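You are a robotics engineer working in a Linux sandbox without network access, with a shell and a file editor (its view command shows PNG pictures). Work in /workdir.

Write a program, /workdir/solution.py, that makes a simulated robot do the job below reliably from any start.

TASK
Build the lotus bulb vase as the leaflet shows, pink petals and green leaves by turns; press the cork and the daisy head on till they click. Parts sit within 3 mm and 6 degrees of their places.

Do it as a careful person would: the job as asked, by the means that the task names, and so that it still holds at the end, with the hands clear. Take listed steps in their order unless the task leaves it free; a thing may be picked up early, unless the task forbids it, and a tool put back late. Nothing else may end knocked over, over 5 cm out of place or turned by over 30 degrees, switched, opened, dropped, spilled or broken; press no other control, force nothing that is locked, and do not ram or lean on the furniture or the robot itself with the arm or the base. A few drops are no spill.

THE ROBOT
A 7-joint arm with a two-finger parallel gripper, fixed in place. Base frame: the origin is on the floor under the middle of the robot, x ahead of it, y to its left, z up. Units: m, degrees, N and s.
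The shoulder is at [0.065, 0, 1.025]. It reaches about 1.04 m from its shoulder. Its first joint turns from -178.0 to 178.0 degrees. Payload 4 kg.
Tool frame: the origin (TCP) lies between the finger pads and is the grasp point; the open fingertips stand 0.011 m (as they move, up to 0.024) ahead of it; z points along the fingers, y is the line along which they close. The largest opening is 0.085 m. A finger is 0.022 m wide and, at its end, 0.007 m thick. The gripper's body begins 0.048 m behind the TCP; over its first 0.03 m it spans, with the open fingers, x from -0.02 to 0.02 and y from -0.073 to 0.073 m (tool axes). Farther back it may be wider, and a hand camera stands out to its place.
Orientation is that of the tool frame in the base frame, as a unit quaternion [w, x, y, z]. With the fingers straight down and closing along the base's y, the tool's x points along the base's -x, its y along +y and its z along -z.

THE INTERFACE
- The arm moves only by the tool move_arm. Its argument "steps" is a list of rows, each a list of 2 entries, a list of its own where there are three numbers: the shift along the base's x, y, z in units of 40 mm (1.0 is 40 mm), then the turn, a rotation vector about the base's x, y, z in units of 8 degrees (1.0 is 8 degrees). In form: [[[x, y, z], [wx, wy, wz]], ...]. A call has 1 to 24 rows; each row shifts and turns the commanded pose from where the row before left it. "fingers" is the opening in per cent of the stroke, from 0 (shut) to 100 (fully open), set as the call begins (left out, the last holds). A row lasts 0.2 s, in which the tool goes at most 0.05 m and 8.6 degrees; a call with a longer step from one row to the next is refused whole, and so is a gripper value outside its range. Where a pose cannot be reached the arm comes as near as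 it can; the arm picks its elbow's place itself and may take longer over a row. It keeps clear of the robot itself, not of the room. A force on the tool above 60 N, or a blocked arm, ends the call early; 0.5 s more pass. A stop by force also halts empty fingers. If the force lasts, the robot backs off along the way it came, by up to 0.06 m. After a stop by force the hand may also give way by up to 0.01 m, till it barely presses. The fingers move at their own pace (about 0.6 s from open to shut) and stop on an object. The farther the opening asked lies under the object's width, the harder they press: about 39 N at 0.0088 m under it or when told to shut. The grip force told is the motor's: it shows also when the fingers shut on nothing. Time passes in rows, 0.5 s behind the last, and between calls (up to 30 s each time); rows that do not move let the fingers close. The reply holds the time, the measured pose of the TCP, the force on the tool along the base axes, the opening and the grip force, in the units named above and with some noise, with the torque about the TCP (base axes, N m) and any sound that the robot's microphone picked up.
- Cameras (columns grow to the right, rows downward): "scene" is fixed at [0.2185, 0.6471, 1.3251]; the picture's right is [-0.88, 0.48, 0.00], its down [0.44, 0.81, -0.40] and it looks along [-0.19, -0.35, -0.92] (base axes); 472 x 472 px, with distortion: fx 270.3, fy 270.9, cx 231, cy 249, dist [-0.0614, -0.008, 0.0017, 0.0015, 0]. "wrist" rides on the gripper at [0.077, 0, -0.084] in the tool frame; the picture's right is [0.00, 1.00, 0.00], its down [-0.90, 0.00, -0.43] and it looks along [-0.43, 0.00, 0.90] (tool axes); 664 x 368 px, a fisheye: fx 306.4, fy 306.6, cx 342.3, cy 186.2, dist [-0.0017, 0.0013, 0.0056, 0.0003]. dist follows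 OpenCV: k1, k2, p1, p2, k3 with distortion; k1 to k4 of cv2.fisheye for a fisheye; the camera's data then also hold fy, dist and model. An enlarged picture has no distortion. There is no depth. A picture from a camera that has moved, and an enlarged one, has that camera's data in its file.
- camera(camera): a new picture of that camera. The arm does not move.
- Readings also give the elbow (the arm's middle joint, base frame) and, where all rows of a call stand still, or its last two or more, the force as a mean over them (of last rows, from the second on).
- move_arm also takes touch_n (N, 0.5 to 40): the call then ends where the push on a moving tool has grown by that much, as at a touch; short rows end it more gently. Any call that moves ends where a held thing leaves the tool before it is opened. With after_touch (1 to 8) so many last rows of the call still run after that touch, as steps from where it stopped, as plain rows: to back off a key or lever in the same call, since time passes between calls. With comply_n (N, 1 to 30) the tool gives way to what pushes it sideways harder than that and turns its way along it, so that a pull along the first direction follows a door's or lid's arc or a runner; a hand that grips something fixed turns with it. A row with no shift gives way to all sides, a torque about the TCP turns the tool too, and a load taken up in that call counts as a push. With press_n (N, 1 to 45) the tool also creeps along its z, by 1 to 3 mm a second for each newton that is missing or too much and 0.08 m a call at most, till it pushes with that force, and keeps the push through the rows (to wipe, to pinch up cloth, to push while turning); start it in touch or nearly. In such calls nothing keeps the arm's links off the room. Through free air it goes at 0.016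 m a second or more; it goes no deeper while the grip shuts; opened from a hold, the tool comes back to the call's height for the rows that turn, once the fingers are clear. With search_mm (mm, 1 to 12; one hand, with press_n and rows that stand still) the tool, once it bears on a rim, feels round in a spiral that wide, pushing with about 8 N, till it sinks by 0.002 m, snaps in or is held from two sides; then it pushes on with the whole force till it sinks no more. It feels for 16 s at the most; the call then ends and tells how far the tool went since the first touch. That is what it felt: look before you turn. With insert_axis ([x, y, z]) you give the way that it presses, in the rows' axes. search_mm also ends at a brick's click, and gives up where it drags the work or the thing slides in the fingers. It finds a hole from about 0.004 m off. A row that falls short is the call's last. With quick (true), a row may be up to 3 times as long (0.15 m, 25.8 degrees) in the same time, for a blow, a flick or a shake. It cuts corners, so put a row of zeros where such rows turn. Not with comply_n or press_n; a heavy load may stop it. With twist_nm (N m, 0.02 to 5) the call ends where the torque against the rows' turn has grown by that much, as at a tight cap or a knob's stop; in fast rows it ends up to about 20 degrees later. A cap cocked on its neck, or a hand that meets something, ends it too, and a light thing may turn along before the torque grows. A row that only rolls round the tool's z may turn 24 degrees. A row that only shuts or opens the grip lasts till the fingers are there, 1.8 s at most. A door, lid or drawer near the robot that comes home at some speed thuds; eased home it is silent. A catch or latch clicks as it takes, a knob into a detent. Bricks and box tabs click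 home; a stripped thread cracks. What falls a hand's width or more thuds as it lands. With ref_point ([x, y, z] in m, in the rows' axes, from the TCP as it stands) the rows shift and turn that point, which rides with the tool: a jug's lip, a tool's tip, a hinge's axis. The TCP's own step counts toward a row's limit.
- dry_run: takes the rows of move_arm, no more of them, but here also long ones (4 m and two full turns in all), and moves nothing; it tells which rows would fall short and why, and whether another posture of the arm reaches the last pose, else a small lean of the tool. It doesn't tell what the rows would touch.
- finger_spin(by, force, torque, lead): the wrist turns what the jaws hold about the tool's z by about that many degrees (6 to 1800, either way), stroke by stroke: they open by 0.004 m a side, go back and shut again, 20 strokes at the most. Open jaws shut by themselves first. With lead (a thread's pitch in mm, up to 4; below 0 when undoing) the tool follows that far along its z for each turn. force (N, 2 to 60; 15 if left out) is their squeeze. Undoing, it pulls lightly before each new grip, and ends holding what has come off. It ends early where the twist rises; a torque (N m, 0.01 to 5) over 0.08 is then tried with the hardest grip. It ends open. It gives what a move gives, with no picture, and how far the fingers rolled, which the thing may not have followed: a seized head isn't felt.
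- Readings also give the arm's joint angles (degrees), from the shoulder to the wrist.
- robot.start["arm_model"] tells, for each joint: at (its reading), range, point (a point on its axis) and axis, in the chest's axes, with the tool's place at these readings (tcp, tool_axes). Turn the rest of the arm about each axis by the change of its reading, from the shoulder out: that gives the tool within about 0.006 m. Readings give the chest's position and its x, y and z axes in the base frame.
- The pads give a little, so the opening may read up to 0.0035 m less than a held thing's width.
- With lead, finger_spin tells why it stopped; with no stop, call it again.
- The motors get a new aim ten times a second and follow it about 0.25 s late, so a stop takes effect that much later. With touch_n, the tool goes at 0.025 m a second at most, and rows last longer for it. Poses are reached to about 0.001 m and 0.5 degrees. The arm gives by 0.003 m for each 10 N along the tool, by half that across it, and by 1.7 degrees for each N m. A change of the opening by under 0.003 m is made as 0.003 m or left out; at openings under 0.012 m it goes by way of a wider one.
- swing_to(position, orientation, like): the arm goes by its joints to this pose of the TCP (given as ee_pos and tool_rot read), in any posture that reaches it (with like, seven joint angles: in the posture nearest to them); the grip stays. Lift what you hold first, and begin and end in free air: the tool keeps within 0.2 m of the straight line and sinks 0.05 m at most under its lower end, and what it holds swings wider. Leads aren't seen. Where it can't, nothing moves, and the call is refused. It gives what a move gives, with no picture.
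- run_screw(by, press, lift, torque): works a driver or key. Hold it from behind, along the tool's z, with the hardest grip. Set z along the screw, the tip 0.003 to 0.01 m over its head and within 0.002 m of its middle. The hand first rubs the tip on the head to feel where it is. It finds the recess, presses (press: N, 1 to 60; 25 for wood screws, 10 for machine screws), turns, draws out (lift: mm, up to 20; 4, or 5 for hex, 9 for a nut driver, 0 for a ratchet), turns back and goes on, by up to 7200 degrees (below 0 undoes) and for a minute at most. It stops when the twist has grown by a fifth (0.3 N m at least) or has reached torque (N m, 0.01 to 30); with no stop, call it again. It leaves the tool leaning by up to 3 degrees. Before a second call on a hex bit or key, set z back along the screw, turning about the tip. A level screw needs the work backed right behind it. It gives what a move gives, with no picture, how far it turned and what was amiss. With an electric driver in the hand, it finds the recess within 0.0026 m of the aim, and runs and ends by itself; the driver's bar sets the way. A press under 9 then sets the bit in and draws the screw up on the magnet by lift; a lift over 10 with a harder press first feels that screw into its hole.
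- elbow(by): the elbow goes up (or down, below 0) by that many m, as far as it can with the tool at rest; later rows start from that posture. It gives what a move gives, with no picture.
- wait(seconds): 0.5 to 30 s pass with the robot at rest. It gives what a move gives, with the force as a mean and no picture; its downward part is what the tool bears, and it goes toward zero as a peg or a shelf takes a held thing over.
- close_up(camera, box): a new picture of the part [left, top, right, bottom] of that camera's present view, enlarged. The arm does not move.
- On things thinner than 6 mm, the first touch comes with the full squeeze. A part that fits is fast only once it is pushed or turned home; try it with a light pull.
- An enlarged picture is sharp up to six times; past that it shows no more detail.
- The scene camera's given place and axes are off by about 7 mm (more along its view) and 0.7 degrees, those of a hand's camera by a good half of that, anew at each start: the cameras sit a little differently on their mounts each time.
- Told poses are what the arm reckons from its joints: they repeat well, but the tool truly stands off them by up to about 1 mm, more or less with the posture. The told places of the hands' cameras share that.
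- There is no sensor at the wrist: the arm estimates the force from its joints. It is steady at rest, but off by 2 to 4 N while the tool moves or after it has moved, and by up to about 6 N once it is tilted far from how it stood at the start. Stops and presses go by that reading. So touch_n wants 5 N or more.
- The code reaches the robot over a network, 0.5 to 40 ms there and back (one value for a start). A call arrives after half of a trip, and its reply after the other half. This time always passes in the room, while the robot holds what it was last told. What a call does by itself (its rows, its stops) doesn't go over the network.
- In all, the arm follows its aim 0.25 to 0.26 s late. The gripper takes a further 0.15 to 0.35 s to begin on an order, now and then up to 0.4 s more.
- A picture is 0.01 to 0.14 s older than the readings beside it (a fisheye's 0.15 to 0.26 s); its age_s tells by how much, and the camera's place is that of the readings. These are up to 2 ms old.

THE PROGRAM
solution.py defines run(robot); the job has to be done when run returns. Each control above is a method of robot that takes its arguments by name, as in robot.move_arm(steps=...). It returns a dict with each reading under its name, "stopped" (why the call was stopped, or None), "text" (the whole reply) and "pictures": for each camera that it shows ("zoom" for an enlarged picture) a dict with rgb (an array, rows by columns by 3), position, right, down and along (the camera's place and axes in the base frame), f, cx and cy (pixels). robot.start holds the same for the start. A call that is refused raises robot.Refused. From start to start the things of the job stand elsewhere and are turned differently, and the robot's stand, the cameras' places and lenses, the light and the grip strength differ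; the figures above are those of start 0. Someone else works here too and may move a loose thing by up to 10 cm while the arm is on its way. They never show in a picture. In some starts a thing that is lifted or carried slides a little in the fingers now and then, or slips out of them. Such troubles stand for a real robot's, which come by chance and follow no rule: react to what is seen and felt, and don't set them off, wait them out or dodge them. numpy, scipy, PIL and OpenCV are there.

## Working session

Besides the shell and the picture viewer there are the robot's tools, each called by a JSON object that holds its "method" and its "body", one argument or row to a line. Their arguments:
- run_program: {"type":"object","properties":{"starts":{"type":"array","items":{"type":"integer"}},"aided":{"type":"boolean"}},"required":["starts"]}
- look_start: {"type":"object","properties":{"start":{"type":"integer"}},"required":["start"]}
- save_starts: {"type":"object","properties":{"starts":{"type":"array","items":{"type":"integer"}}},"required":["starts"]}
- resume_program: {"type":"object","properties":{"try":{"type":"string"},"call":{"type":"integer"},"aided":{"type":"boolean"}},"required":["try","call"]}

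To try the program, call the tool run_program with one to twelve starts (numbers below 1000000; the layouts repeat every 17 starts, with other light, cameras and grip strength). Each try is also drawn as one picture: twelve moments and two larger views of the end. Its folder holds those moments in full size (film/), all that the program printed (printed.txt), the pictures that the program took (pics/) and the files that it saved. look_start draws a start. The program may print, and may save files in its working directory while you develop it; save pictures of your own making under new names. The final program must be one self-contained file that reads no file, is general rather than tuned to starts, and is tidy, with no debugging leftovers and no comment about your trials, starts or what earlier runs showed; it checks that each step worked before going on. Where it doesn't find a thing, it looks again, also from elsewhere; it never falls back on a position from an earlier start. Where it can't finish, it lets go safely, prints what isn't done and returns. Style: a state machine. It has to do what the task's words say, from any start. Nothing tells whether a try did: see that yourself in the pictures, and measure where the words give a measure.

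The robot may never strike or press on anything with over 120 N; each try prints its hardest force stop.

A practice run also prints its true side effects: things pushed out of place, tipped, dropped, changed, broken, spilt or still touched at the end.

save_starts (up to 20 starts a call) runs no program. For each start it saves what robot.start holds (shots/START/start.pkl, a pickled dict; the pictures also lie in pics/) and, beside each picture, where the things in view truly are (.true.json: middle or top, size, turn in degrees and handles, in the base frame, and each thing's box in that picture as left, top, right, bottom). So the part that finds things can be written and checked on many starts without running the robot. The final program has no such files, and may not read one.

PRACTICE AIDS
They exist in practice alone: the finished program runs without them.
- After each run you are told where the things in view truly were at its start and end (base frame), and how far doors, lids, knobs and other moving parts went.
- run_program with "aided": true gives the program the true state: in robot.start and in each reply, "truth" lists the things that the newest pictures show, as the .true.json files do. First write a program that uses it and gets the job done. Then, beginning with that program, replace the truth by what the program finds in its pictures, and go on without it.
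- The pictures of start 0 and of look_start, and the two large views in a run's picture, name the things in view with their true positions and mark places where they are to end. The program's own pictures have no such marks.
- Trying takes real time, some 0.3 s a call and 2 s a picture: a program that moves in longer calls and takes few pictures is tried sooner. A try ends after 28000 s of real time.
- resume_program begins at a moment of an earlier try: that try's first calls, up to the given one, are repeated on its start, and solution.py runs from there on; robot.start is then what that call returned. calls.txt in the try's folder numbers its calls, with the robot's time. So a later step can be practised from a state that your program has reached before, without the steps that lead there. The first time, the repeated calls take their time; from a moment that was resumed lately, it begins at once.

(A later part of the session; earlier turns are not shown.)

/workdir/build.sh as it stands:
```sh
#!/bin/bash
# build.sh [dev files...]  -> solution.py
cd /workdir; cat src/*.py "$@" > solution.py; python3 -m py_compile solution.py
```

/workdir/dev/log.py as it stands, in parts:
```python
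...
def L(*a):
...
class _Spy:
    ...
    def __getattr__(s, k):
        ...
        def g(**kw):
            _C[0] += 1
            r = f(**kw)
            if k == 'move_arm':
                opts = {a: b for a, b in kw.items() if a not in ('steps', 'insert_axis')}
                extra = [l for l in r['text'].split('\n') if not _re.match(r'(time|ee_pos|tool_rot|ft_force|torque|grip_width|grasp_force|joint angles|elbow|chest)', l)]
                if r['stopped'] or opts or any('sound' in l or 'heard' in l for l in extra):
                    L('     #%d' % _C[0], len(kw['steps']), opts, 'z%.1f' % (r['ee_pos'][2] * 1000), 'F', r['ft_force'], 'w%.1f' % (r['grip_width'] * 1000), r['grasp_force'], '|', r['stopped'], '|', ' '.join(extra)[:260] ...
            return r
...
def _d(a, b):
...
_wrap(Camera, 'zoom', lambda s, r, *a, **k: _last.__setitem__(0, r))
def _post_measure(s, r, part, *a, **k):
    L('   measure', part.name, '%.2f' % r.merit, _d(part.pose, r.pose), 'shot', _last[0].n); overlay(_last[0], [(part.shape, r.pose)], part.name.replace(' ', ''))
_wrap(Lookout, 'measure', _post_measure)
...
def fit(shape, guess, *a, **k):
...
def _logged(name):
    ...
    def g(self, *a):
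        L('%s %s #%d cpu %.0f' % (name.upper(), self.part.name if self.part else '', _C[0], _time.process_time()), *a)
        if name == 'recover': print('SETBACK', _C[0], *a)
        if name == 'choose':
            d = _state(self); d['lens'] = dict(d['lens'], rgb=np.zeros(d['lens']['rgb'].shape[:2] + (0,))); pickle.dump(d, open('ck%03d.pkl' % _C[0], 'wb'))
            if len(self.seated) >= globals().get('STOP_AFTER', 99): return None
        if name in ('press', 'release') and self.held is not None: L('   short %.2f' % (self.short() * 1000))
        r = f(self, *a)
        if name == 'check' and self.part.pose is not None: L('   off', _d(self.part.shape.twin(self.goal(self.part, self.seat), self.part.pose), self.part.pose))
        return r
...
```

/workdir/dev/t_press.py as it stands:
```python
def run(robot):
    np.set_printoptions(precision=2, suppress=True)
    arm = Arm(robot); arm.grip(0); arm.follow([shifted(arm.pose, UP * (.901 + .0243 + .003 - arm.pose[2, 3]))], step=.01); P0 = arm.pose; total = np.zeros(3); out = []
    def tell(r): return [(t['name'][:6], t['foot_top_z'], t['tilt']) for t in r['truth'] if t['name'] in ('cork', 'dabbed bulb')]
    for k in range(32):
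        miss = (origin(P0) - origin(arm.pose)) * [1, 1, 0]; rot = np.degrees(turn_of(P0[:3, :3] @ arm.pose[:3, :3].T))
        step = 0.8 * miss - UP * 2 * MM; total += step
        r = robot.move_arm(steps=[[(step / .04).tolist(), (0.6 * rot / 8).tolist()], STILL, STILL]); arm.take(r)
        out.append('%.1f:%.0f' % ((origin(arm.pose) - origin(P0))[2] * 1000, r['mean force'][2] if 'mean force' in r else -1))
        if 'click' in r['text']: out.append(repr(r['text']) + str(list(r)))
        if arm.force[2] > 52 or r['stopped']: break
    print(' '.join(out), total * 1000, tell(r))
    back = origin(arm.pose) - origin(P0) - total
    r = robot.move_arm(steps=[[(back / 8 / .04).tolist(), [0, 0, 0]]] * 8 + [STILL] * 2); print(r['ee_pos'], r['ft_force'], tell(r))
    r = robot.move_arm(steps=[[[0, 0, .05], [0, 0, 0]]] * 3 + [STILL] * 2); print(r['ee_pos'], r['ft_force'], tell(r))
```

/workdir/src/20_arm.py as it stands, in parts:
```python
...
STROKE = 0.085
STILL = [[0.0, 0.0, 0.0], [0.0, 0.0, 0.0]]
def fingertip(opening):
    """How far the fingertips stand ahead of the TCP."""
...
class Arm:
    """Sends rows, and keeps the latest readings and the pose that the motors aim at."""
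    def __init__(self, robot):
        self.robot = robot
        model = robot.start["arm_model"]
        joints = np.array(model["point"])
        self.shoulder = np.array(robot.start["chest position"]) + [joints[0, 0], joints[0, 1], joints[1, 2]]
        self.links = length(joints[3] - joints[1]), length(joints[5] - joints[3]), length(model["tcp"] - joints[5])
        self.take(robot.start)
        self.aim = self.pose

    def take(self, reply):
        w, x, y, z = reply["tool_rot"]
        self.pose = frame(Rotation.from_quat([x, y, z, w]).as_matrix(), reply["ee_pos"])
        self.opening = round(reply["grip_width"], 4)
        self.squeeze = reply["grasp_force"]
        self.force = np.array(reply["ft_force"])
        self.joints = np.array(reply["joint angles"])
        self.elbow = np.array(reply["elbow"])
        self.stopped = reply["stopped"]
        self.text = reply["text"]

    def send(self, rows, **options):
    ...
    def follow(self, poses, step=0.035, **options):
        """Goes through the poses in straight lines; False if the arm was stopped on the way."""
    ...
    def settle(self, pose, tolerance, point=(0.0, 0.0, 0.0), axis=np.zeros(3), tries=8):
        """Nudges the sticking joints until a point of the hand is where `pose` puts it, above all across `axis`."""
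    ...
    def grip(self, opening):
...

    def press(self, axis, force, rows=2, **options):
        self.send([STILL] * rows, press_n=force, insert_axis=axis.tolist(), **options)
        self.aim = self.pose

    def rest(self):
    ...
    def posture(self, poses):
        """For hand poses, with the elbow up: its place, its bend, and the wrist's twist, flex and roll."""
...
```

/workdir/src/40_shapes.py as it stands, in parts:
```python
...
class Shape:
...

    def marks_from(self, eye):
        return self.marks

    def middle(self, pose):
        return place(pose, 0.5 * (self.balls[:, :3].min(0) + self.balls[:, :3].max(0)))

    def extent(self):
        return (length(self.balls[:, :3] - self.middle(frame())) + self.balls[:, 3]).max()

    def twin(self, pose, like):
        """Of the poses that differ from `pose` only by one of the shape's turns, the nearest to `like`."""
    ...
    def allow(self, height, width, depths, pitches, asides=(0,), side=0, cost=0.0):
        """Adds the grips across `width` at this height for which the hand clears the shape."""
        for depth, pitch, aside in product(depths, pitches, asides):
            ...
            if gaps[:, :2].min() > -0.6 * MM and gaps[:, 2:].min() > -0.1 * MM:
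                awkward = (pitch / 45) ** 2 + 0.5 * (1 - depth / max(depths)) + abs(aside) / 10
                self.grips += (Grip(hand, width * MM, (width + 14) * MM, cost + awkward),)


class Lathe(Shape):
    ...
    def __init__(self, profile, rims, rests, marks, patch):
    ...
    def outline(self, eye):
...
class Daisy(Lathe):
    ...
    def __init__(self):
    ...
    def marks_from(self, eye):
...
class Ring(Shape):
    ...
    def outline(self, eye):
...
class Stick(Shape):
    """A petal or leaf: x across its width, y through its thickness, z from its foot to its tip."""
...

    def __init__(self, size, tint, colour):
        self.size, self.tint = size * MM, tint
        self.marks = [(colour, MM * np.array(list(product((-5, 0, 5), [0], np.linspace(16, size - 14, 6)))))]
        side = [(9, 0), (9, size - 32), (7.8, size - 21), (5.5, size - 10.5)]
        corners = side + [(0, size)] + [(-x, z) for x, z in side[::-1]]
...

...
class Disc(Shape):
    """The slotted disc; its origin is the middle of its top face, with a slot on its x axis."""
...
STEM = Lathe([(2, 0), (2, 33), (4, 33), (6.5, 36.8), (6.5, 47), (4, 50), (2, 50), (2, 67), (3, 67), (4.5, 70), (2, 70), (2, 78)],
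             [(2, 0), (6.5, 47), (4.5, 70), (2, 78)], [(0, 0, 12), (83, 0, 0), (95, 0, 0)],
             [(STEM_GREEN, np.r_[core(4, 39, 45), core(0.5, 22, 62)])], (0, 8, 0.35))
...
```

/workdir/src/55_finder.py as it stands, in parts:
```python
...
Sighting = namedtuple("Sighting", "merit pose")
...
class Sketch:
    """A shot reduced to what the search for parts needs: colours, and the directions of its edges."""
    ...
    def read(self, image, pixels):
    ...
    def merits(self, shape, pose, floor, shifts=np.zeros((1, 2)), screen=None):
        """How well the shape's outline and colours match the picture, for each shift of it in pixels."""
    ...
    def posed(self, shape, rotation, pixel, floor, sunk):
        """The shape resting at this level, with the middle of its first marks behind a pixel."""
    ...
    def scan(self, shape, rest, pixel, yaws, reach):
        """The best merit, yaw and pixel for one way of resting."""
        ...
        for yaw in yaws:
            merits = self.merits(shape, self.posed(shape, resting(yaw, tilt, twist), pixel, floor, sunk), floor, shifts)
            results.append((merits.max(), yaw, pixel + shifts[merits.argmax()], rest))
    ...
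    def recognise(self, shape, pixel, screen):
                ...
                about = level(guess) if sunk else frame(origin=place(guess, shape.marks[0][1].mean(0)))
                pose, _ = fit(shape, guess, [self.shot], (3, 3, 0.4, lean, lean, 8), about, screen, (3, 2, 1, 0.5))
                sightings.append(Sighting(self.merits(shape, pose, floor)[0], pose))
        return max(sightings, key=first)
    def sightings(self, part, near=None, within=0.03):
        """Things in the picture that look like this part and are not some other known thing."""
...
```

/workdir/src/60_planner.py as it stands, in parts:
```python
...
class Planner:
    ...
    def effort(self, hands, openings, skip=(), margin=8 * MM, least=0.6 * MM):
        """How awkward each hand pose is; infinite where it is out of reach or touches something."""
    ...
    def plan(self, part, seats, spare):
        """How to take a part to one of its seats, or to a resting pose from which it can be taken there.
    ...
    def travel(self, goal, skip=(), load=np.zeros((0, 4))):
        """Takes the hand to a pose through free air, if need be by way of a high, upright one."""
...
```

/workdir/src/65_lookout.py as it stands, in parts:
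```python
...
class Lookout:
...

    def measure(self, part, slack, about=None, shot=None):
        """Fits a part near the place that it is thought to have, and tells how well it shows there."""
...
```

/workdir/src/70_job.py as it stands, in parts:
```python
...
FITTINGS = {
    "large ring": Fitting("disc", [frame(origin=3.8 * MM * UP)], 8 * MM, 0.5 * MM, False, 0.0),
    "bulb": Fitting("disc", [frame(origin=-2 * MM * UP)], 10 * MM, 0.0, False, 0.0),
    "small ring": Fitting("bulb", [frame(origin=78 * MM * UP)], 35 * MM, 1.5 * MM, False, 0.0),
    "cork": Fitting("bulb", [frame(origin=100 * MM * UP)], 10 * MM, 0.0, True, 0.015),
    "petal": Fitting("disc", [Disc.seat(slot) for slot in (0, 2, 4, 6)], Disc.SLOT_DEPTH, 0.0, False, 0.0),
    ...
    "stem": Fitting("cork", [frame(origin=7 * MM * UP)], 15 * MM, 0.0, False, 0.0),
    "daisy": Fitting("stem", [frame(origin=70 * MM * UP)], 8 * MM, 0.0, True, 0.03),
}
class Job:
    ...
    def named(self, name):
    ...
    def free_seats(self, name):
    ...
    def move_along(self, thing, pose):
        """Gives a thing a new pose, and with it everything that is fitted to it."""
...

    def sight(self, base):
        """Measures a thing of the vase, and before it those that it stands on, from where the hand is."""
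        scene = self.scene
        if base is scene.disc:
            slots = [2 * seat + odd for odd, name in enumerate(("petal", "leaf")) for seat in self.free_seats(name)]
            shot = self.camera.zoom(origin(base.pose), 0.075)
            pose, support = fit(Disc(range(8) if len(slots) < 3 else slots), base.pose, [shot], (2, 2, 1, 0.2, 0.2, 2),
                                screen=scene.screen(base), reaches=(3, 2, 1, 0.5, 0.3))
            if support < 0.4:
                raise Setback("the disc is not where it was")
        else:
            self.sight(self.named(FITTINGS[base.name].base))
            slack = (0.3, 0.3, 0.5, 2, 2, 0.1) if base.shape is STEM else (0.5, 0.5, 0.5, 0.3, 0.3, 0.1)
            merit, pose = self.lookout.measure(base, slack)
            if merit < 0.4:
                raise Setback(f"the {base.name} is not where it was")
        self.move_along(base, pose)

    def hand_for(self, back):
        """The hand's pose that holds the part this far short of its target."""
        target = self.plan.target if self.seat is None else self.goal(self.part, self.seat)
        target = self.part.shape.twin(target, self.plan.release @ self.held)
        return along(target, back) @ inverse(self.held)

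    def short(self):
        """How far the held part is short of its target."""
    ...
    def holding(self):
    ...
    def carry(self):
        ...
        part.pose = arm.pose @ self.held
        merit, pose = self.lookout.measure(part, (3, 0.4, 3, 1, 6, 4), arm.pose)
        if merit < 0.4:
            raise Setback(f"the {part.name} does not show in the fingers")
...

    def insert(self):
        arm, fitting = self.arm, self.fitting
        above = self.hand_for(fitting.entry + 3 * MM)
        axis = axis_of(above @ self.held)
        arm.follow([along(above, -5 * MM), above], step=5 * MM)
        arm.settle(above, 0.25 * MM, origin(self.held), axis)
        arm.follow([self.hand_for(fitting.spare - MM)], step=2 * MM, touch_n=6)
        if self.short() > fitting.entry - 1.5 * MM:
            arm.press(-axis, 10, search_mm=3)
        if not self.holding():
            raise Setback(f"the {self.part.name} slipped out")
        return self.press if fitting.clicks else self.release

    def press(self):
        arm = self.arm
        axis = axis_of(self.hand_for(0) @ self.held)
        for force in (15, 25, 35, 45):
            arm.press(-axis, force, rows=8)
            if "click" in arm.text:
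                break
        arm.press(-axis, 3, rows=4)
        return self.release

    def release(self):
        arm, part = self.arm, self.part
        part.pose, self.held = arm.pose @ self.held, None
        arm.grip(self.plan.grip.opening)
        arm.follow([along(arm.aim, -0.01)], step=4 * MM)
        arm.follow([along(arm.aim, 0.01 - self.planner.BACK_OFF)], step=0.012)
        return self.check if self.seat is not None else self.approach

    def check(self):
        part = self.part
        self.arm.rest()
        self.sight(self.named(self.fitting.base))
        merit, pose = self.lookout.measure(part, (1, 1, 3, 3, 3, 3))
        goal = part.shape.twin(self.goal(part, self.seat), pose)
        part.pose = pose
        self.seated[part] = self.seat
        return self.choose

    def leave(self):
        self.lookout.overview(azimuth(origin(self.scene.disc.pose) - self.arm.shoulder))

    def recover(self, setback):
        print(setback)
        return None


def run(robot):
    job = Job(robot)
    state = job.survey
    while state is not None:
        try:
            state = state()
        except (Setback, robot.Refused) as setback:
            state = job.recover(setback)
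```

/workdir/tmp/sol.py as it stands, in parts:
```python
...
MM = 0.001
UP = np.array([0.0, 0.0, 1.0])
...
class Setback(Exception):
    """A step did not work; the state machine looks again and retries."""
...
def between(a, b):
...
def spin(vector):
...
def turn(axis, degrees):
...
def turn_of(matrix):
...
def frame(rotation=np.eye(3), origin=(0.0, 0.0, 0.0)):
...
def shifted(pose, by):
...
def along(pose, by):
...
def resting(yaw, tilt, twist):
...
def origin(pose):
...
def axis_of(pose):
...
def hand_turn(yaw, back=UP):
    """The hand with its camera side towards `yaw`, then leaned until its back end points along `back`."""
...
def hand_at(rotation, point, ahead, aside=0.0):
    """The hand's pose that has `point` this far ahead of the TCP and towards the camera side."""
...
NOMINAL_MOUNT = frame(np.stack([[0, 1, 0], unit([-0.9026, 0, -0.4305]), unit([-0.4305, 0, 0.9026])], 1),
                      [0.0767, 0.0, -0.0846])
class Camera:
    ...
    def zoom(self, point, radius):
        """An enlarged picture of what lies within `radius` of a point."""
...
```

{"method": "resume_program", "body": {
  "try": "017_start5",
  "call": 151,
  "aided": true
}}

```text
start 5: the program ran to its end; ended at 258 s after 25 calls; force stops 0; side effects: none; picture: runs/021_start5/film.png
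truly, at the start (base frame, m): slotted lotus disc middle [0.506, 0.338, 0.774], turned -49.0 degrees; pink craft stick petal middle [0.206, 0.471, 0.812], turned 51.0 degrees; green craft stick leaf middle [0.282, 0.41, 0.801], turned 51.0 degrees; pink craft stick petal middle [0.295, 0.502, 0.812], turned 51.0 degrees; green craft stick leaf middle [0.243, 0.441, 0.801], turned 51.0 degrees; pink craft stick petal middle [0.323, 0.377, 0.812], turned 51.0 degrees; green craft stick leaf middle [0.255, 0.535, 0.801], turned 51.0 degrees; pink craft stick petal middle [0.373, 0.44, 0.812], turned 51.0 degrees; green craft stick leaf middle [0.332, 0.472, 0.801], turned 51.0 degrees; large pearl ring middle [0.524, 0.121, 0.779], turned -46.0 degrees; dabbed bulb middle [0.602, 0.191, 0.825], turned -46.0 degrees; small pearl ring middle [0.572, 0.071, 0.778], turned -46.0 degrees; flower stem middle [0.662, 0.151, 0.807], turned -46.0 degrees; cork middle [0.584, -0.013, 0.779], turned -67.0 degrees; daisy head middle [0.65, 0.049, 0.779], turned -46.0 degrees; lotus leaflet middle [0.622, 0.532, 0.893], turned -41.0 degrees
truly, at the end (base frame, m): slotted lotus disc middle [0.506, 0.338, 0.774], turned -49.0 degrees; pink craft stick petal middle [0.206, 0.471, 0.812], turned 51.0 degrees; green craft stick leaf middle [0.282, 0.41, 0.801], turned 51.0 degrees; pink craft stick petal middle [0.295, 0.502, 0.812], turned 51.0 degrees; green craft stick leaf middle [0.243, 0.441, 0.801], turned 51.0 degrees; pink craft stick petal middle [0.323, 0.377, 0.812], turned 51.0 degrees; green craft stick leaf middle [0.255, 0.535, 0.801], turned 51.0 degrees; pink craft stick petal middle [0.373, 0.44, 0.812], turned 51.0 degrees; green craft stick leaf middle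 [0.332, 0.472, 0.801], turned 51.0 degrees; large pearl ring middle [0.505, 0.338, 0.784], turned -27.0 degrees; dabbed bulb middle [0.506, 0.339, 0.833], turned -32.0 degrees; small pearl ring middle [0.506, 0.339, 0.857], turned -52.0 degrees; flower stem middle [0.662, 0.151, 0.807], turned -46.0 degrees; cork middle [0.506, 0.339, 0.889], turned -27.0 degrees; daisy head middle [0.65, 0.049, 0.779], turned -46.0 degrees; lotus leaflet middle [0.622, 0.532, 0.893], turned -41.0 degrees
-1.8:2 -3.2:3 -3.3:6 -3.3:8 -3.3:11 -3.4:14 -3.4:16 -3.4:19 -3.4:21 -3.5:24 -3.5:27 -3.7:29 -4.6:31 -4.6:34 -4.6:36 -4.7:39 -4.7:42 -4.7:45 -4.7:48 -4.7:50 -4.8:53 [ -4.8  -4.8 -42. ] [('dabbed', [0.778, 0.888], 0), ('cork', [0.878, 0.9], 0)]
[0.508, 0.3397, 0.9243] [1.7, 2.4, 3.0] [('dabbed', [0.778, 0.888], 0), ('cork', [0.878, 0.9], 0)]
[0.5075, 0.34, 0.9291] [0.6, 0.9, -0.9] [('dabbed', [0.778, 0.888], 0), ('cork', [0.878, 0.9], 0)]
```

```bash
cd /workdir; python3 - <<'E'
s=open('dev/t_press.py').read()
s=s.replace("if 'click' in r['text']: out.append(repr(r['text']) + str(list(r)))","out += [l for l in r['text'].split('\\n') if l.split(':')[0] not in ('time','ee_pos','tool_rot','ft_force','mean force','torque','grip_width','grasp_force','joint angles','elbow','chest position','chest axes') and 'joints allow' not in l] + [str(set(r) - keys)] * bool(k and set(r) - keys); keys = set(r)")
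s=s.replace("arm.force[2] > 52","arm.force[2] > 38")
open('dev/t_press.py','w').write(s)
E
./build.sh dev/t_press.py
```

```text
(no output)
```

{"method": "resume_program", "body": {
  "try": "017_start5",
  "call": 151,
  "aided": true
}}

```text
start 5: the program crashed; ended at 231 s after 3 calls; force stops 0; side effects: none; picture: runs/022_start5/film.png
truly, at the start (base frame, m): slotted lotus disc middle [0.506, 0.338, 0.774], turned -49.0 degrees; pink craft stick petal middle [0.206, 0.471, 0.812], turned 51.0 degrees; green craft stick leaf middle [0.282, 0.41, 0.801], turned 51.0 degrees; pink craft stick petal middle [0.295, 0.502, 0.812], turned 51.0 degrees; green craft stick leaf middle [0.243, 0.441, 0.801], turned 51.0 degrees; pink craft stick petal middle [0.323, 0.377, 0.812], turned 51.0 degrees; green craft stick leaf middle [0.255, 0.535, 0.801], turned 51.0 degrees; pink craft stick petal middle [0.373, 0.44, 0.812], turned 51.0 degrees; green craft stick leaf middle [0.332, 0.472, 0.801], turned 51.0 degrees; large pearl ring middle [0.524, 0.121, 0.779], turned -46.0 degrees; dabbed bulb middle [0.602, 0.191, 0.825], turned -46.0 degrees; small pearl ring middle [0.572, 0.071, 0.778], turned -46.0 degrees; flower stem middle [0.662, 0.151, 0.807], turned -46.0 degrees; cork middle [0.584, -0.013, 0.779], turned -67.0 degrees; daisy head middle [0.65, 0.049, 0.779], turned -46.0 degrees; lotus leaflet middle [0.622, 0.532, 0.893], turned -41.0 degrees
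truly, at the end (base frame, m): slotted lotus disc middle [0.506, 0.338, 0.774], turned -49.0 degrees; pink craft stick petal middle [0.206, 0.471, 0.812], turned 51.0 degrees; green craft stick leaf middle [0.282, 0.41, 0.801], turned 51.0 degrees; pink craft stick petal middle [0.295, 0.502, 0.812], turned 51.0 degrees; green craft stick leaf middle [0.243, 0.441, 0.801], turned 51.0 degrees; pink craft stick petal middle [0.323, 0.377, 0.812], turned 51.0 degrees; green craft stick leaf middle [0.255, 0.535, 0.801], turned 51.0 degrees; pink craft stick petal middle [0.373, 0.44, 0.812], turned 51.0 degrees; green craft stick leaf middle [0.332, 0.472, 0.801], turned 51.0 degrees; large pearl ring middle [0.505, 0.338, 0.784], turned -27.0 degrees; dabbed bulb middle [0.505, 0.338, 0.833], turned -32.0 degrees; small pearl ring middle [0.505, 0.338, 0.857], turned -52.0 degrees; flower stem middle [0.662, 0.151, 0.807], turned -46.0 degrees; cork middle [0.505, 0.338, 0.89], turned -27.0 degrees; daisy head middle [0.65, 0.049, 0.779], turned -46.0 degrees; lotus leaflet middle [0.622, 0.532, 0.893], turned -41.0 degrees
Traceback (most recent call last):
  File "solution.py", line 1629, in run
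    out += [l for l in r['text'].split('\n') if l.split(':')[0] not in ('time','ee_pos','tool_rot','ft_force','mean force','torque','grip_width','grasp_force','joint angles','elbow','chest position','chest axes') and 'joints allow' not in l] + [str(set(r) - keys)] * bool(k and set(r) - keys); keys = set(r)
                                                                                                                                                                                                                                                                  ^^^^
UnboundLocalError: cannot access local variable 'keys' where it is not associated with a value
```

```bash
cd /workdir; sed -i 's/total = np.zeros(3); out = \[\]/total = np.zeros(3); out = []; keys = set()/' dev/t_press.py; ./build.sh dev/t_press.py
```

```text
(no output)
```

{"method": "resume_program", "body": {
  "try": "017_start5",
  "call": 151,
  "aided": true
}}

```text
start 5: the program ran to its end; ended at 252 s after 20 calls; force stops 0; side effects: none; picture: runs/023_start5/film.png
truly, at the start (base frame, m): slotted lotus disc middle [0.506, 0.338, 0.774], turned -49.0 degrees; pink craft stick petal middle [0.206, 0.471, 0.812], turned 51.0 degrees; green craft stick leaf middle [0.282, 0.41, 0.801], turned 51.0 degrees; pink craft stick petal middle [0.295, 0.502, 0.812], turned 51.0 degrees; green craft stick leaf middle [0.243, 0.441, 0.801], turned 51.0 degrees; pink craft stick petal middle [0.323, 0.377, 0.812], turned 51.0 degrees; green craft stick leaf middle [0.255, 0.535, 0.801], turned 51.0 degrees; pink craft stick petal middle [0.373, 0.44, 0.812], turned 51.0 degrees; green craft stick leaf middle [0.332, 0.472, 0.801], turned 51.0 degrees; large pearl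 ring middle [0.524, 0.121, 0.779], turned -46.0 degrees; dabbed bulb middle [0.602, 0.191, 0.825], turned -46.0 degrees; small pearl ring middle [0.572, 0.071, 0.778], turned -46.0 degrees; flower stem middle [0.662, 0.151, 0.807], turned -46.0 degrees; cork middle [0.584, -0.013, 0.779], turned -67.0 degrees; daisy head middle [0.65, 0.049, 0.779], turned -46.0 degrees; lotus leaflet middle [0.622, 0.532, 0.893], turned -41.0 degrees
truly, at the end (base frame, m): slotted lotus disc middle [0.506, 0.338, 0.774], turned -49.0 degrees; pink craft stick petal middle [0.206, 0.471, 0.812], turned 51.0 degrees; green craft stick leaf middle [0.282, 0.41, 0.801], turned 51.0 degrees; pink craft stick petal middle [0.295, 0.502, 0.812], turned 51.0 degrees; green craft stick leaf middle [0.243, 0.441, 0.801], turned 51.0 degrees; pink craft stick petal middle [0.323, 0.377, 0.812], turned 51.0 degrees; green craft stick leaf middle [0.255, 0.535, 0.801], turned 51.0 degrees; pink craft stick petal middle [0.373, 0.44, 0.812], turned 51.0 degrees; green craft stick leaf middle [0.332, 0.472, 0.801], turned 51.0 degrees; large pearl ring middle [0.505, 0.338, 0.784], turned -27.0 degrees; dabbed bulb middle [0.505, 0.339, 0.833], turned -32.0 degrees; small pearl ring middle [0.505, 0.338, 0.857], turned -52.0 degrees; flower stem middle [0.662, 0.151, 0.807], turned -46.0 degrees; cork middle [0.505, 0.339, 0.889], turned -28.0 degrees; daisy head middle [0.65, 0.049, 0.779], turned -46.0 degrees; lotus leaflet middle [0.622, 0.532, 0.893], turned -41.0 degrees
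-1.8:2 -3.2:3 -3.3:6 -3.3:8 -3.3:11 -3.4:14 -3.4:16 -3.4:19 -3.4:21 -3.5:24 -3.5:27 -3.7:29 -4.6:31 heard: snap {'heard'} -4.6:34 -4.6:36 -4.7:39 [ -3.12  -3.52 -32.  ] [('dabbed', [0.778, 0.888], 0), ('cork', [0.878, 0.9], 0)]
[0.5076, 0.3393, 0.9243] [0.7, 2.0, 3.2] [('dabbed', [0.778, 0.888], 0), ('cork', [0.878, 0.9], 0)]
[0.5072, 0.3401, 0.9297] [-1.0, 1.5, -0.1] [('dabbed', [0.778, 0.888], 0), ('cork', [0.878, 0.9], 0)]
```

```bash
cd /workdir
python3 - <<'E'
s=open('src/20_arm.py').read()
s=s.replace('''        self.text = reply["text"]
''','''        self.clicked |= any(word in str(reply.get("heard")) for word in ("snap", "click"))
''')
s=s.replace('''        self.take(robot.start)
        self.aim = self.pose
''','''        self.clicked = False
        self.take(robot.start)
        self.aim = self.pose
''')
s=s.replace('''        self.squeeze = reply["grasp_force"]
''','')
s=s.replace('''    def press(self, axis, force, rows=2, **options):
        self.send([STILL] * rows, press_n=force, insert_axis=axis.tolist(), **options)
        self.aim = self.pose
''','''    def feel_in(self, axis, width):
        """Presses lightly along an axis, feeling round for a hole, until the hand sinks no more."""
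        self.send([STILL] * 2, press_n=9, insert_axis=axis.tolist(), search_mm=width)
        self.aim = self.pose

    def push(self, axis, force, travel):
        """Pushes until a click, this force or this travel, then eases off; the hand is kept on its line as the arm gives."""
        start, unloaded = self.pose, self.force

        def creep(by):
            miss = origin(start) - origin(self.pose)
            shift = 0.85 * (miss - axis * (miss @ axis)) + by * axis
            rotation = 0.6 * turn_of(start[:3, :3] @ self.pose[:3, :3].T)
            self.send([[(shift / 0.04).tolist(), (np.degrees(rotation) / 8.0).tolist()], STILL, STILL])
            self.aim = self.pose if self.stopped else frame(spin(rotation) @ self.aim[:3, :3], origin(self.aim) + shift)
            return (unloaded - self.force) @ axis

        for _ in range(45):
            if creep(2 * MM) > force or self.clicked or self.stopped or (origin(self.pose) - origin(start)) @ axis > travel:
                break
        for _ in range(40):
            if creep(-2.5 * MM) < 2 or (origin(self.pose) - origin(start)) @ axis < 0:
                break
''')
open('src/20_arm.py','w').write(s)

s=open('src/40_shapes.py').read()
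s=s.replace('''    def marks_from(self, eye):
        return self.marks

''','''    def marks_from(self, eye):
        return self.marks

    def above(self, sunk):
        """The shape as it shows when it stands this deep in a holder."""
        return self

''',1)
s=s.replace('''                awkward = (pitch / 45) ** 2 + 0.5 * (1 - depth / max(depths)) + abs(aside) / 10
''','''                end_on = max(1 - between(origin(hand @ NOMINAL_MOUNT), UP) / 20, 0)
                awkward = (pitch / 45) ** 2 + 0.5 * (1 - depth / max(depths)) + abs(aside) / 10 + 2 * end_on
''')
s=s.replace('''    def __init__(self, size, tint, colour):
        self.size, self.tint = size * MM, tint
''','''    def __init__(self, size, tint, colour, sunk=0):
        self.tint = tint
        self.above = lru_cache(None)(lambda sunk: Stick(size, tint, colour, sunk))
''')
s=s.replace("side = [(9, 0), (9, size - 32)","side = [(9, sunk), (9, size - 32)")
open('src/40_shapes.py','w').write(s)

s=open('src/55_finder.py').read()
s=s.replace("merits = self.merits(shape, self.posed(shape, resting(yaw, tilt, twist), pixel, floor, sunk), floor, shifts)","pose = self.posed(shape, resting(yaw, tilt, twist), pixel, floor, sunk)\n            merits = self.merits(shape.above(sunk), pose, floor, shifts)")
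s=s.replace('''pose, _ = fit(shape, guess, [self.shot], (3, 3, 0.4, lean, lean, 8), about, screen, (3, 2, 1, 0.5))
                sightings.append(Sighting(self.merits(shape, pose, floor)[0], pose))''','''pose, _ = fit(shape.above(sunk), guess, [self.shot], (3, 3, 0.4, lean, lean, 8), about, screen, (3, 2, 1, 0.5))
                sightings.append(Sighting(self.merits(shape.above(sunk), pose, floor)[0], pose))''')
open('src/55_finder.py','w').write(s)

s=open('src/65_lookout.py').read()
a=s.index("    def measure(")
s=s[:a]+'''    def measure(self, part, guesses, slack, about=None, sunk=0):
        """Fits a part from where the hand is, trying one guess after another until it shows well."""
        shape, middle = part.shape.above(sunk), part.shape.middle(guesses[0])
        shot = self.camera.zoom(middle, part.shape.extent() + 0.008)
        sketch, screen = Sketch(shot, self.scene, self.white, middle[2]), self.scene.screen(part)
        best = Sighting(0.0, guesses[0])
        for guess in guesses:
            pose = fit(shape, guess, [shot], slack, about, screen, (3, 2, 1, 0.5, 0.3))[0]
            merit = sketch.merits(shape, pose, self.scene.table, screen=screen)[0]
            if merit > best.merit + 0.03:
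                best = Sighting(merit, pose)
            if guess is guesses[0] and merit > self.SURE:
                break
        return best
'''
open('src/65_lookout.py','w').write(s)

s=open('src/70_job.py').read()
s=s.replace('3.8 * MM * UP)], 8 * MM, 0.5 * MM','4 * MM * UP)], 8 * MM, 0.5 * MM').replace('78 * MM * UP)], 35 * MM, 1.5 * MM','79.5 * MM * UP)], 34 * MM, 0.7 * MM')
s=s.replace('[frame(origin=100 * MM * UP)], 10 * MM, 0.0','[frame(origin=100 * MM * UP)], 10 * MM, MM').replace('[frame(origin=70 * MM * UP)], 8 * MM, 0.0','[frame(origin=70 * MM * UP)], 8 * MM, MM')
a=s.index("    def sight("); b=s.index("    def hand_for(")
s=s[:a]+'''    def sight(self, base):
        """Measures a thing of the vase, and before it those that it stands on, from where the hand is."""
        scene = self.scene
        if base is scene.disc:
            slots = [2 * seat + odd for odd, name in enumerate(("petal", "leaf")) for seat in self.free_seats(name)]
            if not slots:
                return
            shot = self.camera.zoom(origin(base.pose), 0.07)
            if len(shot.outline(Disc(slots), base.pose, scene.screen(base))[0]) < 15:
                return
            pose, support = fit(Disc(slots), base.pose, [shot], (2, 2, 0.3, 0.1, 0.1, 1), screen=scene.screen(base),
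                                reaches=(3, 2, 1, 0.5, 0.3))
            if support < 0.5:
                raise Setback("the disc is not where it was")
        else:
            self.sight(self.named(FITTINGS[base.name].base))
            slack = (0.3, 0.3, 0.5, 2, 2, 0.1) if base.shape is STEM else (0.5, 0.5, 0.5, 0.3, 0.3, 0.1)
            merit, pose = self.lookout.measure(base, [base.pose], slack)
            if merit < 0.4:
                raise Setback(f"the {base.name} is not where it was")
        self.move_along(base, pose)

'''+s[b:]
s=s.replace('''        merit, pose = self.lookout.measure(part, (3, 0.4, 3, 1, 6, 4), arm.pose)
''','''        slides = [frame(turn([0, 1, 0], angle), [x * MM, 0, z * MM]) for angle in (0, -8, 8) for x, z in
                  ((0, 0), (0, 4), (0, -4), (4, 0), (-4, 0), (0, 8))]
        merit, pose = self.lookout.measure(part, [arm.pose @ slide @ self.held for slide in slides], (3, 0.4, 3, 1, 6, 4), arm.pose)
''')
a=s.index("    def insert("); b=s.index("    def leave(")
s=s[:a]+'''    def insert(self):
        arm, fitting = self.arm, self.fitting
        above = self.hand_for(fitting.entry + 3 * MM)
        axis = axis_of(above @ self.held)
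        arm.clicked = False
        arm.follow([along(above, -5 * MM), above], step=5 * MM)
        arm.settle(above, 0.25 * MM, origin(self.held), axis)
        arm.follow([self.hand_for(fitting.spare - MM)], step=2 * MM, touch_n=6)
        if self.holding() and self.short() > fitting.spare + 1.5 * MM:
            arm.feel_in(-axis, 2.5)
        if not self.holding():
            raise Setback(f"the {self.part.name} slipped out")
        if self.short() > fitting.spare + 3 * MM:
            raise Setback(f"the {self.part.name} does not go in")
        return self.release

    def release(self):
        arm, part = self.arm, self.part
        part.pose, self.held = arm.pose @ self.held, None
        arm.grip(self.plan.grip.opening)
        arm.follow([along(arm.aim, -0.01)], step=4 * MM)
        arm.follow([along(arm.aim, 0.01 - self.planner.BACK_OFF)], step=0.012)
        return self.check if self.seat is not None else self.approach

    def check(self):
        part, fitting = self.part, self.fitting
        self.arm.rest()
        self.sight(self.named(fitting.base))
        goal = part.shape.twin(self.goal(part, self.seat), part.pose)
        guesses = [goal @ frame(turn([1, 0, 0], lean), back * MM * UP) for back in (0, 3, 6, 10) for lean in (0, -3, 3)]
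        merit, pose = self.lookout.measure(part, guesses, (0.7, 0.7, 1.5, 2, 2, 3), sunk=fitting.entry / MM)
        part.pose = pose
        self.seated[part] = self.seat
        return self.press if fitting.clicks and not self.arm.clicked else self.choose

    def press(self):
        arm, part = self.arm, self.part
        axis = axis_of(part.pose)
        top = origin(part.pose) + axis * part.shape.profile[-1, 1]
        hands = np.array([hand_at(hand_turn(yaw), top, fingertip(0) + 3 * MM) for yaw in range(0, 360, 15)])
        costs = self.planner.effort(hands, (0,)) + np.abs(arm.posture(hands)[4] - arm.joints[6]) / 1000
        hand = hands[costs.argmin()]
        arm.grip(0)
        self.planner.travel(along(hand, -0.012))
        arm.follow([hand], step=4 * MM)
        arm.settle(hand, 0.3 * MM, fingertip(0) * UP, UP)
        arm.push(-UP, 53, 10 * MM)
        arm.follow([along(hand, -self.planner.BACK_OFF)], step=0.01)
        if not arm.clicked:
            raise Setback(f"the {part.name} did not click")
        arm.grip(STROKE / 2)
        return self.check

'''+s[b:]
a=s.index("    def recover("); b=s.index("def run(")
s=s[:a]+'''    def recover(self, setback):
        self.setbacks += 1
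        if self.setbacks > 6 or self.part is None:
            return None
        arm, part = self.arm, self.part
        if self.holding():
            arm.follow([shifted(arm.aim, 0.02 * axis_of(arm.pose @ self.held))], step=4 * MM)
            return self.carry
        if part not in self.seated:
            part.last, part.pose = origin(arm.pose) if self.held is not None else part.last, None
        self.held = None
        arm.grip(max(arm.opening, 0.03))
        arm.follow([along(arm.aim, -0.03)], step=0.01)
        return self.choose


'''+s[b:]
open('src/70_job.py','w').write(s)

s=open('dev/log.py').read()
s=s.replace('''def _post_measure(s, r, part, *a, **k):
    L('   measure', part.name, '%.2f' % r.merit, _d(part.pose, r.pose)''','''def _post_measure(s, r, part, guesses, *a, **k):
    L('   measure', part.name, '%.2f' % r.merit, _d(guesses[0], r.pose)''')
s=s.replace("grasp_force|joint angles|elbow|chest)","grasp_force|joint angles|elbow|chest|joints allow|mean force|stopped)")
s=s.replace("if r['stopped'] or opts or any('sound' in l or 'heard' in l for l in extra):","if r['stopped'] or extra or set(opts) - {'fingers'} or r['grasp_force'] > 5 and opts or abs(r['ft_force'][2]) > 8:")
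s=s.replace("r['grasp_force'], '|', r['stopped'], '|'","r['grasp_force'], '|', (r['stopped'] or '').split(';')[0], '|'")
s=s.replace("if name in ('press', 'release') and","if name in ('release', 'recover') and self.plan is not None and")
open('dev/log.py','w').write(s)
E
./build.sh dev/hooks.py dev/log.py
```

```text
(no output)
```

{"method": "run_program", "body": {
  "starts": [9,11,4]
}}

```text
start 9: the program ran to its end; ended at 622 s after 427 calls; force stops 0; side effects: none; picture: runs/024_start9/film.png
truly, at the start (base frame, m): slotted lotus disc middle [0.369, 0.34, 0.774], turned -40.0 degrees; pink craft stick petal middle [0.068, 0.515, 0.812], turned 52.0 degrees; green craft stick leaf middle [0.146, 0.455, 0.801], turned 52.0 degrees; pink craft stick petal middle [0.157, 0.547, 0.812], turned 52.0 degrees; green craft stick leaf middle [0.106, 0.486, 0.801], turned 52.0 degrees; pink craft stick petal middle [0.186, 0.423, 0.812], turned 52.0 degrees; green craft stick leaf middle [0.116, 0.58, 0.801], turned 52.0 degrees; pink craft stick petal middle [0.236, 0.486, 0.812], turned 52.0 degrees; green craft stick leaf middle [0.195, 0.518, 0.801], turned 52.0 degrees; large pearl ring middle [0.417, 0.161, 0.779], turned -45.0 degrees; dabbed bulb middle [0.495, 0.232, 0.825], turned -45.0 degrees; small pearl ring middle [0.467, 0.112, 0.778], turned -45.0 degrees; flower stem middle [0.555, 0.193, 0.807], turned -45.0 degrees; cork middle [0.508, 0.01, 0.779], turned -39.0 degrees; daisy head middle [0.545, 0.09, 0.779], turned -45.0 degrees; trimmings board middle [0.495, 0.147, 0.77], turned -45.0 degrees
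truly, at the end (base frame, m): slotted lotus disc middle [0.369, 0.34, 0.774], turned -40.0 degrees; pink craft stick petal middle [0.375, 0.277, 0.807], turned 5.0 degrees; green craft stick leaf middle [0.146, 0.455, 0.801], turned 52.0 degrees; pink craft stick petal middle [0.356, 0.259, 0.778], turned 4.0 degrees; green craft stick leaf middle [0.106, 0.486, 0.801], turned 52.0 degrees; pink craft stick petal middle [0.432, 0.346, 0.807], turned -85.0 degrees; green craft stick leaf middle [0.116, 0.58, 0.801], turned 52.0 degrees; pink craft stick petal middle [0.363, 0.402, 0.807], turned 5.0 degrees; green craft stick leaf middle [0.195, 0.518, 0.801], turned 52.0 degrees; large pearl ring middle [0.369, 0.339, 0.784], turned 28.0 degrees; dabbed bulb middle [0.369, 0.34, 0.833], turned -25.0 degrees; small pearl ring middle [0.369, 0.34, 0.857], turned 29.0 degrees; flower stem middle [0.555, 0.193, 0.807], turned -45.0 degrees; cork middle [0.369, 0.34, 0.889], turned 12.0 degrees; daisy head middle [0.544, 0.09, 0.779], turned -45.0 degrees; petal board middle [0.151, 0.502, 0.769], turned -38.0 degrees
SETBACK 293 the petal slipped out
SETBACK 337 there is no way to take hold of the petal
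SETBACK 355 there is no way to take hold of the petal
SETBACK 373 there is no way to take hold of the petal
SETBACK 391 there is no way to take hold of the petal
SETBACK 409 there is no way to take hold of the petal
SETBACK 427 there is no way to take hold of the petal
calls 427 shots 85 cpu 45

start 11: the program ran to its end; ended at 508 s after 422 calls; force stops 0; side effects: none; picture: runs/024_start11/film.png
truly, at the start (base frame, m): slotted lotus disc middle [0.491, 0.338, 0.774], turned -47.0 degrees; pink craft stick petal middle [0.219, 0.482, 0.812], turned 44.0 degrees; green craft stick leaf middle [0.288, 0.412, 0.801], turned 44.0 degrees; pink craft stick petal middle [0.311, 0.502, 0.812], turned 44.0 degrees; green craft stick leaf middle [0.253, 0.448, 0.801], turned 44.0 degrees; pink craft stick petal middle [0.324, 0.374, 0.812], turned 44.0 degrees; green craft stick leaf middle [0.275, 0.539, 0.801], turned 44.0 degrees; pink craft stick petal middle [0.381, 0.43, 0.812], turned 44.0 degrees; green craft stick leaf middle [0.345, 0.467, 0.801], turned 44.0 degrees; large pearl ring middle [0.523, 0.121, 0.779], turned -45.0 degrees; dabbed bulb middle [0.602, 0.191, 0.825], turned -45.0 degrees; small pearl ring middle [0.572, 0.071, 0.778], turned -45.0 degrees; cork middle [0.673, 0.051, 0.779], turned -107.0 degrees; daisy head middle [0.701, 0.203, 0.771], turned -134.0 degrees; petal board middle [0.299, 0.457, 0.769], turned -46.0 degrees; lotus leaflet middle [0.617, 0.547, 0.893], turned -53.0 degrees
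truly, at the end (base frame, m): slotted lotus disc middle [0.491, 0.338, 0.774], turned -47.0 degrees; pink craft stick petal middle [0.428, 0.34, 0.807], turned 88.0 degrees; green craft stick leaf middle [0.451, 0.382, 0.799], turned 43.0 degrees; pink craft stick petal middle [0.494, 0.401, 0.807], turned -2.0 degrees; green craft stick leaf middle [0.253, 0.447, 0.801], turned 44.0 degrees; pink craft stick petal middle [0.49, 0.275, 0.807], turned -2.0 degrees; green craft stick leaf middle [0.275, 0.539, 0.801], turned 44.0 degrees; pink craft stick petal middle [0.554, 0.336, 0.807], turned 88.0 degrees; green craft stick leaf middle [0.531, 0.295, 0.797], turned 43.0 degrees; large pearl ring middle [0.49, 0.338, 0.784], turned -24.0 degrees; dabbed bulb middle [0.491, 0.338, 0.833], turned -32.0 degrees; small pearl ring middle [0.491, 0.338, 0.857], turned -37.0 degrees; cork middle [0.491, 0.338, 0.889], turned -97.0 degrees; daisy head middle [0.701, 0.203, 0.771], turned -134.0 degrees; petal board middle [0.299, 0.457, 0.769], turned -46.0 degrees; lotus leaflet middle [0.617, 0.547, 0.893], turned -53.0 degrees
truly, parts that move: tweezers arm turns from 0 (shut) to 4 (open) degrees: -0 at the start, -0 to -0 on the way, -0 at the end; turntable plate turns from 0 (shut) to 360 (open) degrees: -0 at the start, -0 to -0 on the way, -0 at the end
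SETBACK 395 there is no way to take hold of the leaf
SETBACK 397 there is no way to take hold of the leaf
SETBACK 402 there is no way to take hold of the leaf
SETBACK 407 there is no way to take hold of the leaf
SETBACK 412 there is no way to take hold of the leaf
SETBACK 417 there is no way to take hold of the leaf
SETBACK 422 there is no way to take hold of the leaf
calls 422 shots 84 cpu 41

start 4: the program ran to its end; ended at 453 s after 354 calls; force stops 0; side effects: none; picture: runs/024_start4/film.png
truly, at the start (base frame, m): slotted lotus disc middle [0.42, 0.47, 0.774], turned -47.0 degrees; pink craft stick petal middle [0.155, 0.682, 0.812], turned 34.0 degrees; green craft stick leaf middle [0.21, 0.601, 0.801], turned 34.0 degrees; pink craft stick petal middle [0.25, 0.686, 0.812], turned 34.0 degrees; green craft stick leaf middle [0.182, 0.642, 0.801], turned 34.0 degrees; pink craft stick petal middle [0.239, 0.558, 0.812], turned 34.0 degrees; green craft stick leaf middle [0.22, 0.729, 0.801], turned 34.0 degrees; pink craft stick petal middle [0.306, 0.603, 0.812], turned 34.0 degrees; green craft stick leaf middle [0.277, 0.646, 0.801], turned 34.0 degrees; large pearl ring middle [0.479, 0.307, 0.779], turned -48.0 degrees; dabbed bulb middle [0.56, 0.374, 0.825], turned -48.0 degrees; small pearl ring middle [0.526, 0.255, 0.778], turned -48.0 degrees; flower stem middle [0.618, 0.332, 0.807], turned -48.0 degrees; cork middle [0.553, 0.141, 0.779], turned -14.0 degrees; daisy head middle [0.718, 0.334, 0.771], turned -32.0 degrees
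truly, at the end (base frame, m): slotted lotus disc middle [0.42, 0.471, 0.774], turned -47.0 degrees; pink craft stick petal middle [0.357, 0.473, 0.807], turned 88.0 degrees; green craft stick leaf middle [0.21, 0.601, 0.801], turned 34.0 degrees; pink craft stick petal middle [0.396, 0.366, 0.761], turned 41.0 degrees; green craft stick leaf middle [0.182, 0.642, 0.801], turned 34.0 degrees; pink craft stick petal middle [0.418, 0.408, 0.807], turned -2.0 degrees; green craft stick leaf middle [0.22, 0.729, 0.801], turned 34.0 degrees; pink craft stick petal middle [0.483, 0.468, 0.807], turned 88.0 degrees; green craft stick leaf middle [0.277, 0.646, 0.801], turned 34.0 degrees; large pearl ring middle [0.42, 0.47, 0.784], turned 20.0 degrees; dabbed bulb middle [0.42, 0.471, 0.833], turned -29.0 degrees; small pearl ring middle [0.42, 0.471, 0.858], turned 32.0 degrees; flower stem middle [0.618, 0.332, 0.807], turned -48.0 degrees; cork middle [0.42, 0.471, 0.889], turned 35.0 degrees; daisy head middle [0.718, 0.334, 0.771], turned -32.0 degrees; petal board middle [0.229, 0.644, 0.769], turned -56.0 degrees
SETBACK 262 the petal slipped out
SETBACK 329 there is no way to take hold of the petal
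SETBACK 334 there is no way to take hold of the petal
SETBACK 339 there is no way to take hold of the petal
SETBACK 344 there is no way to take hold of the petal
SETBACK 349 there is no way to take hold of the petal
SETBACK 354 there is no way to take hold of the petal
calls 354 shots 71 cpu 39
```

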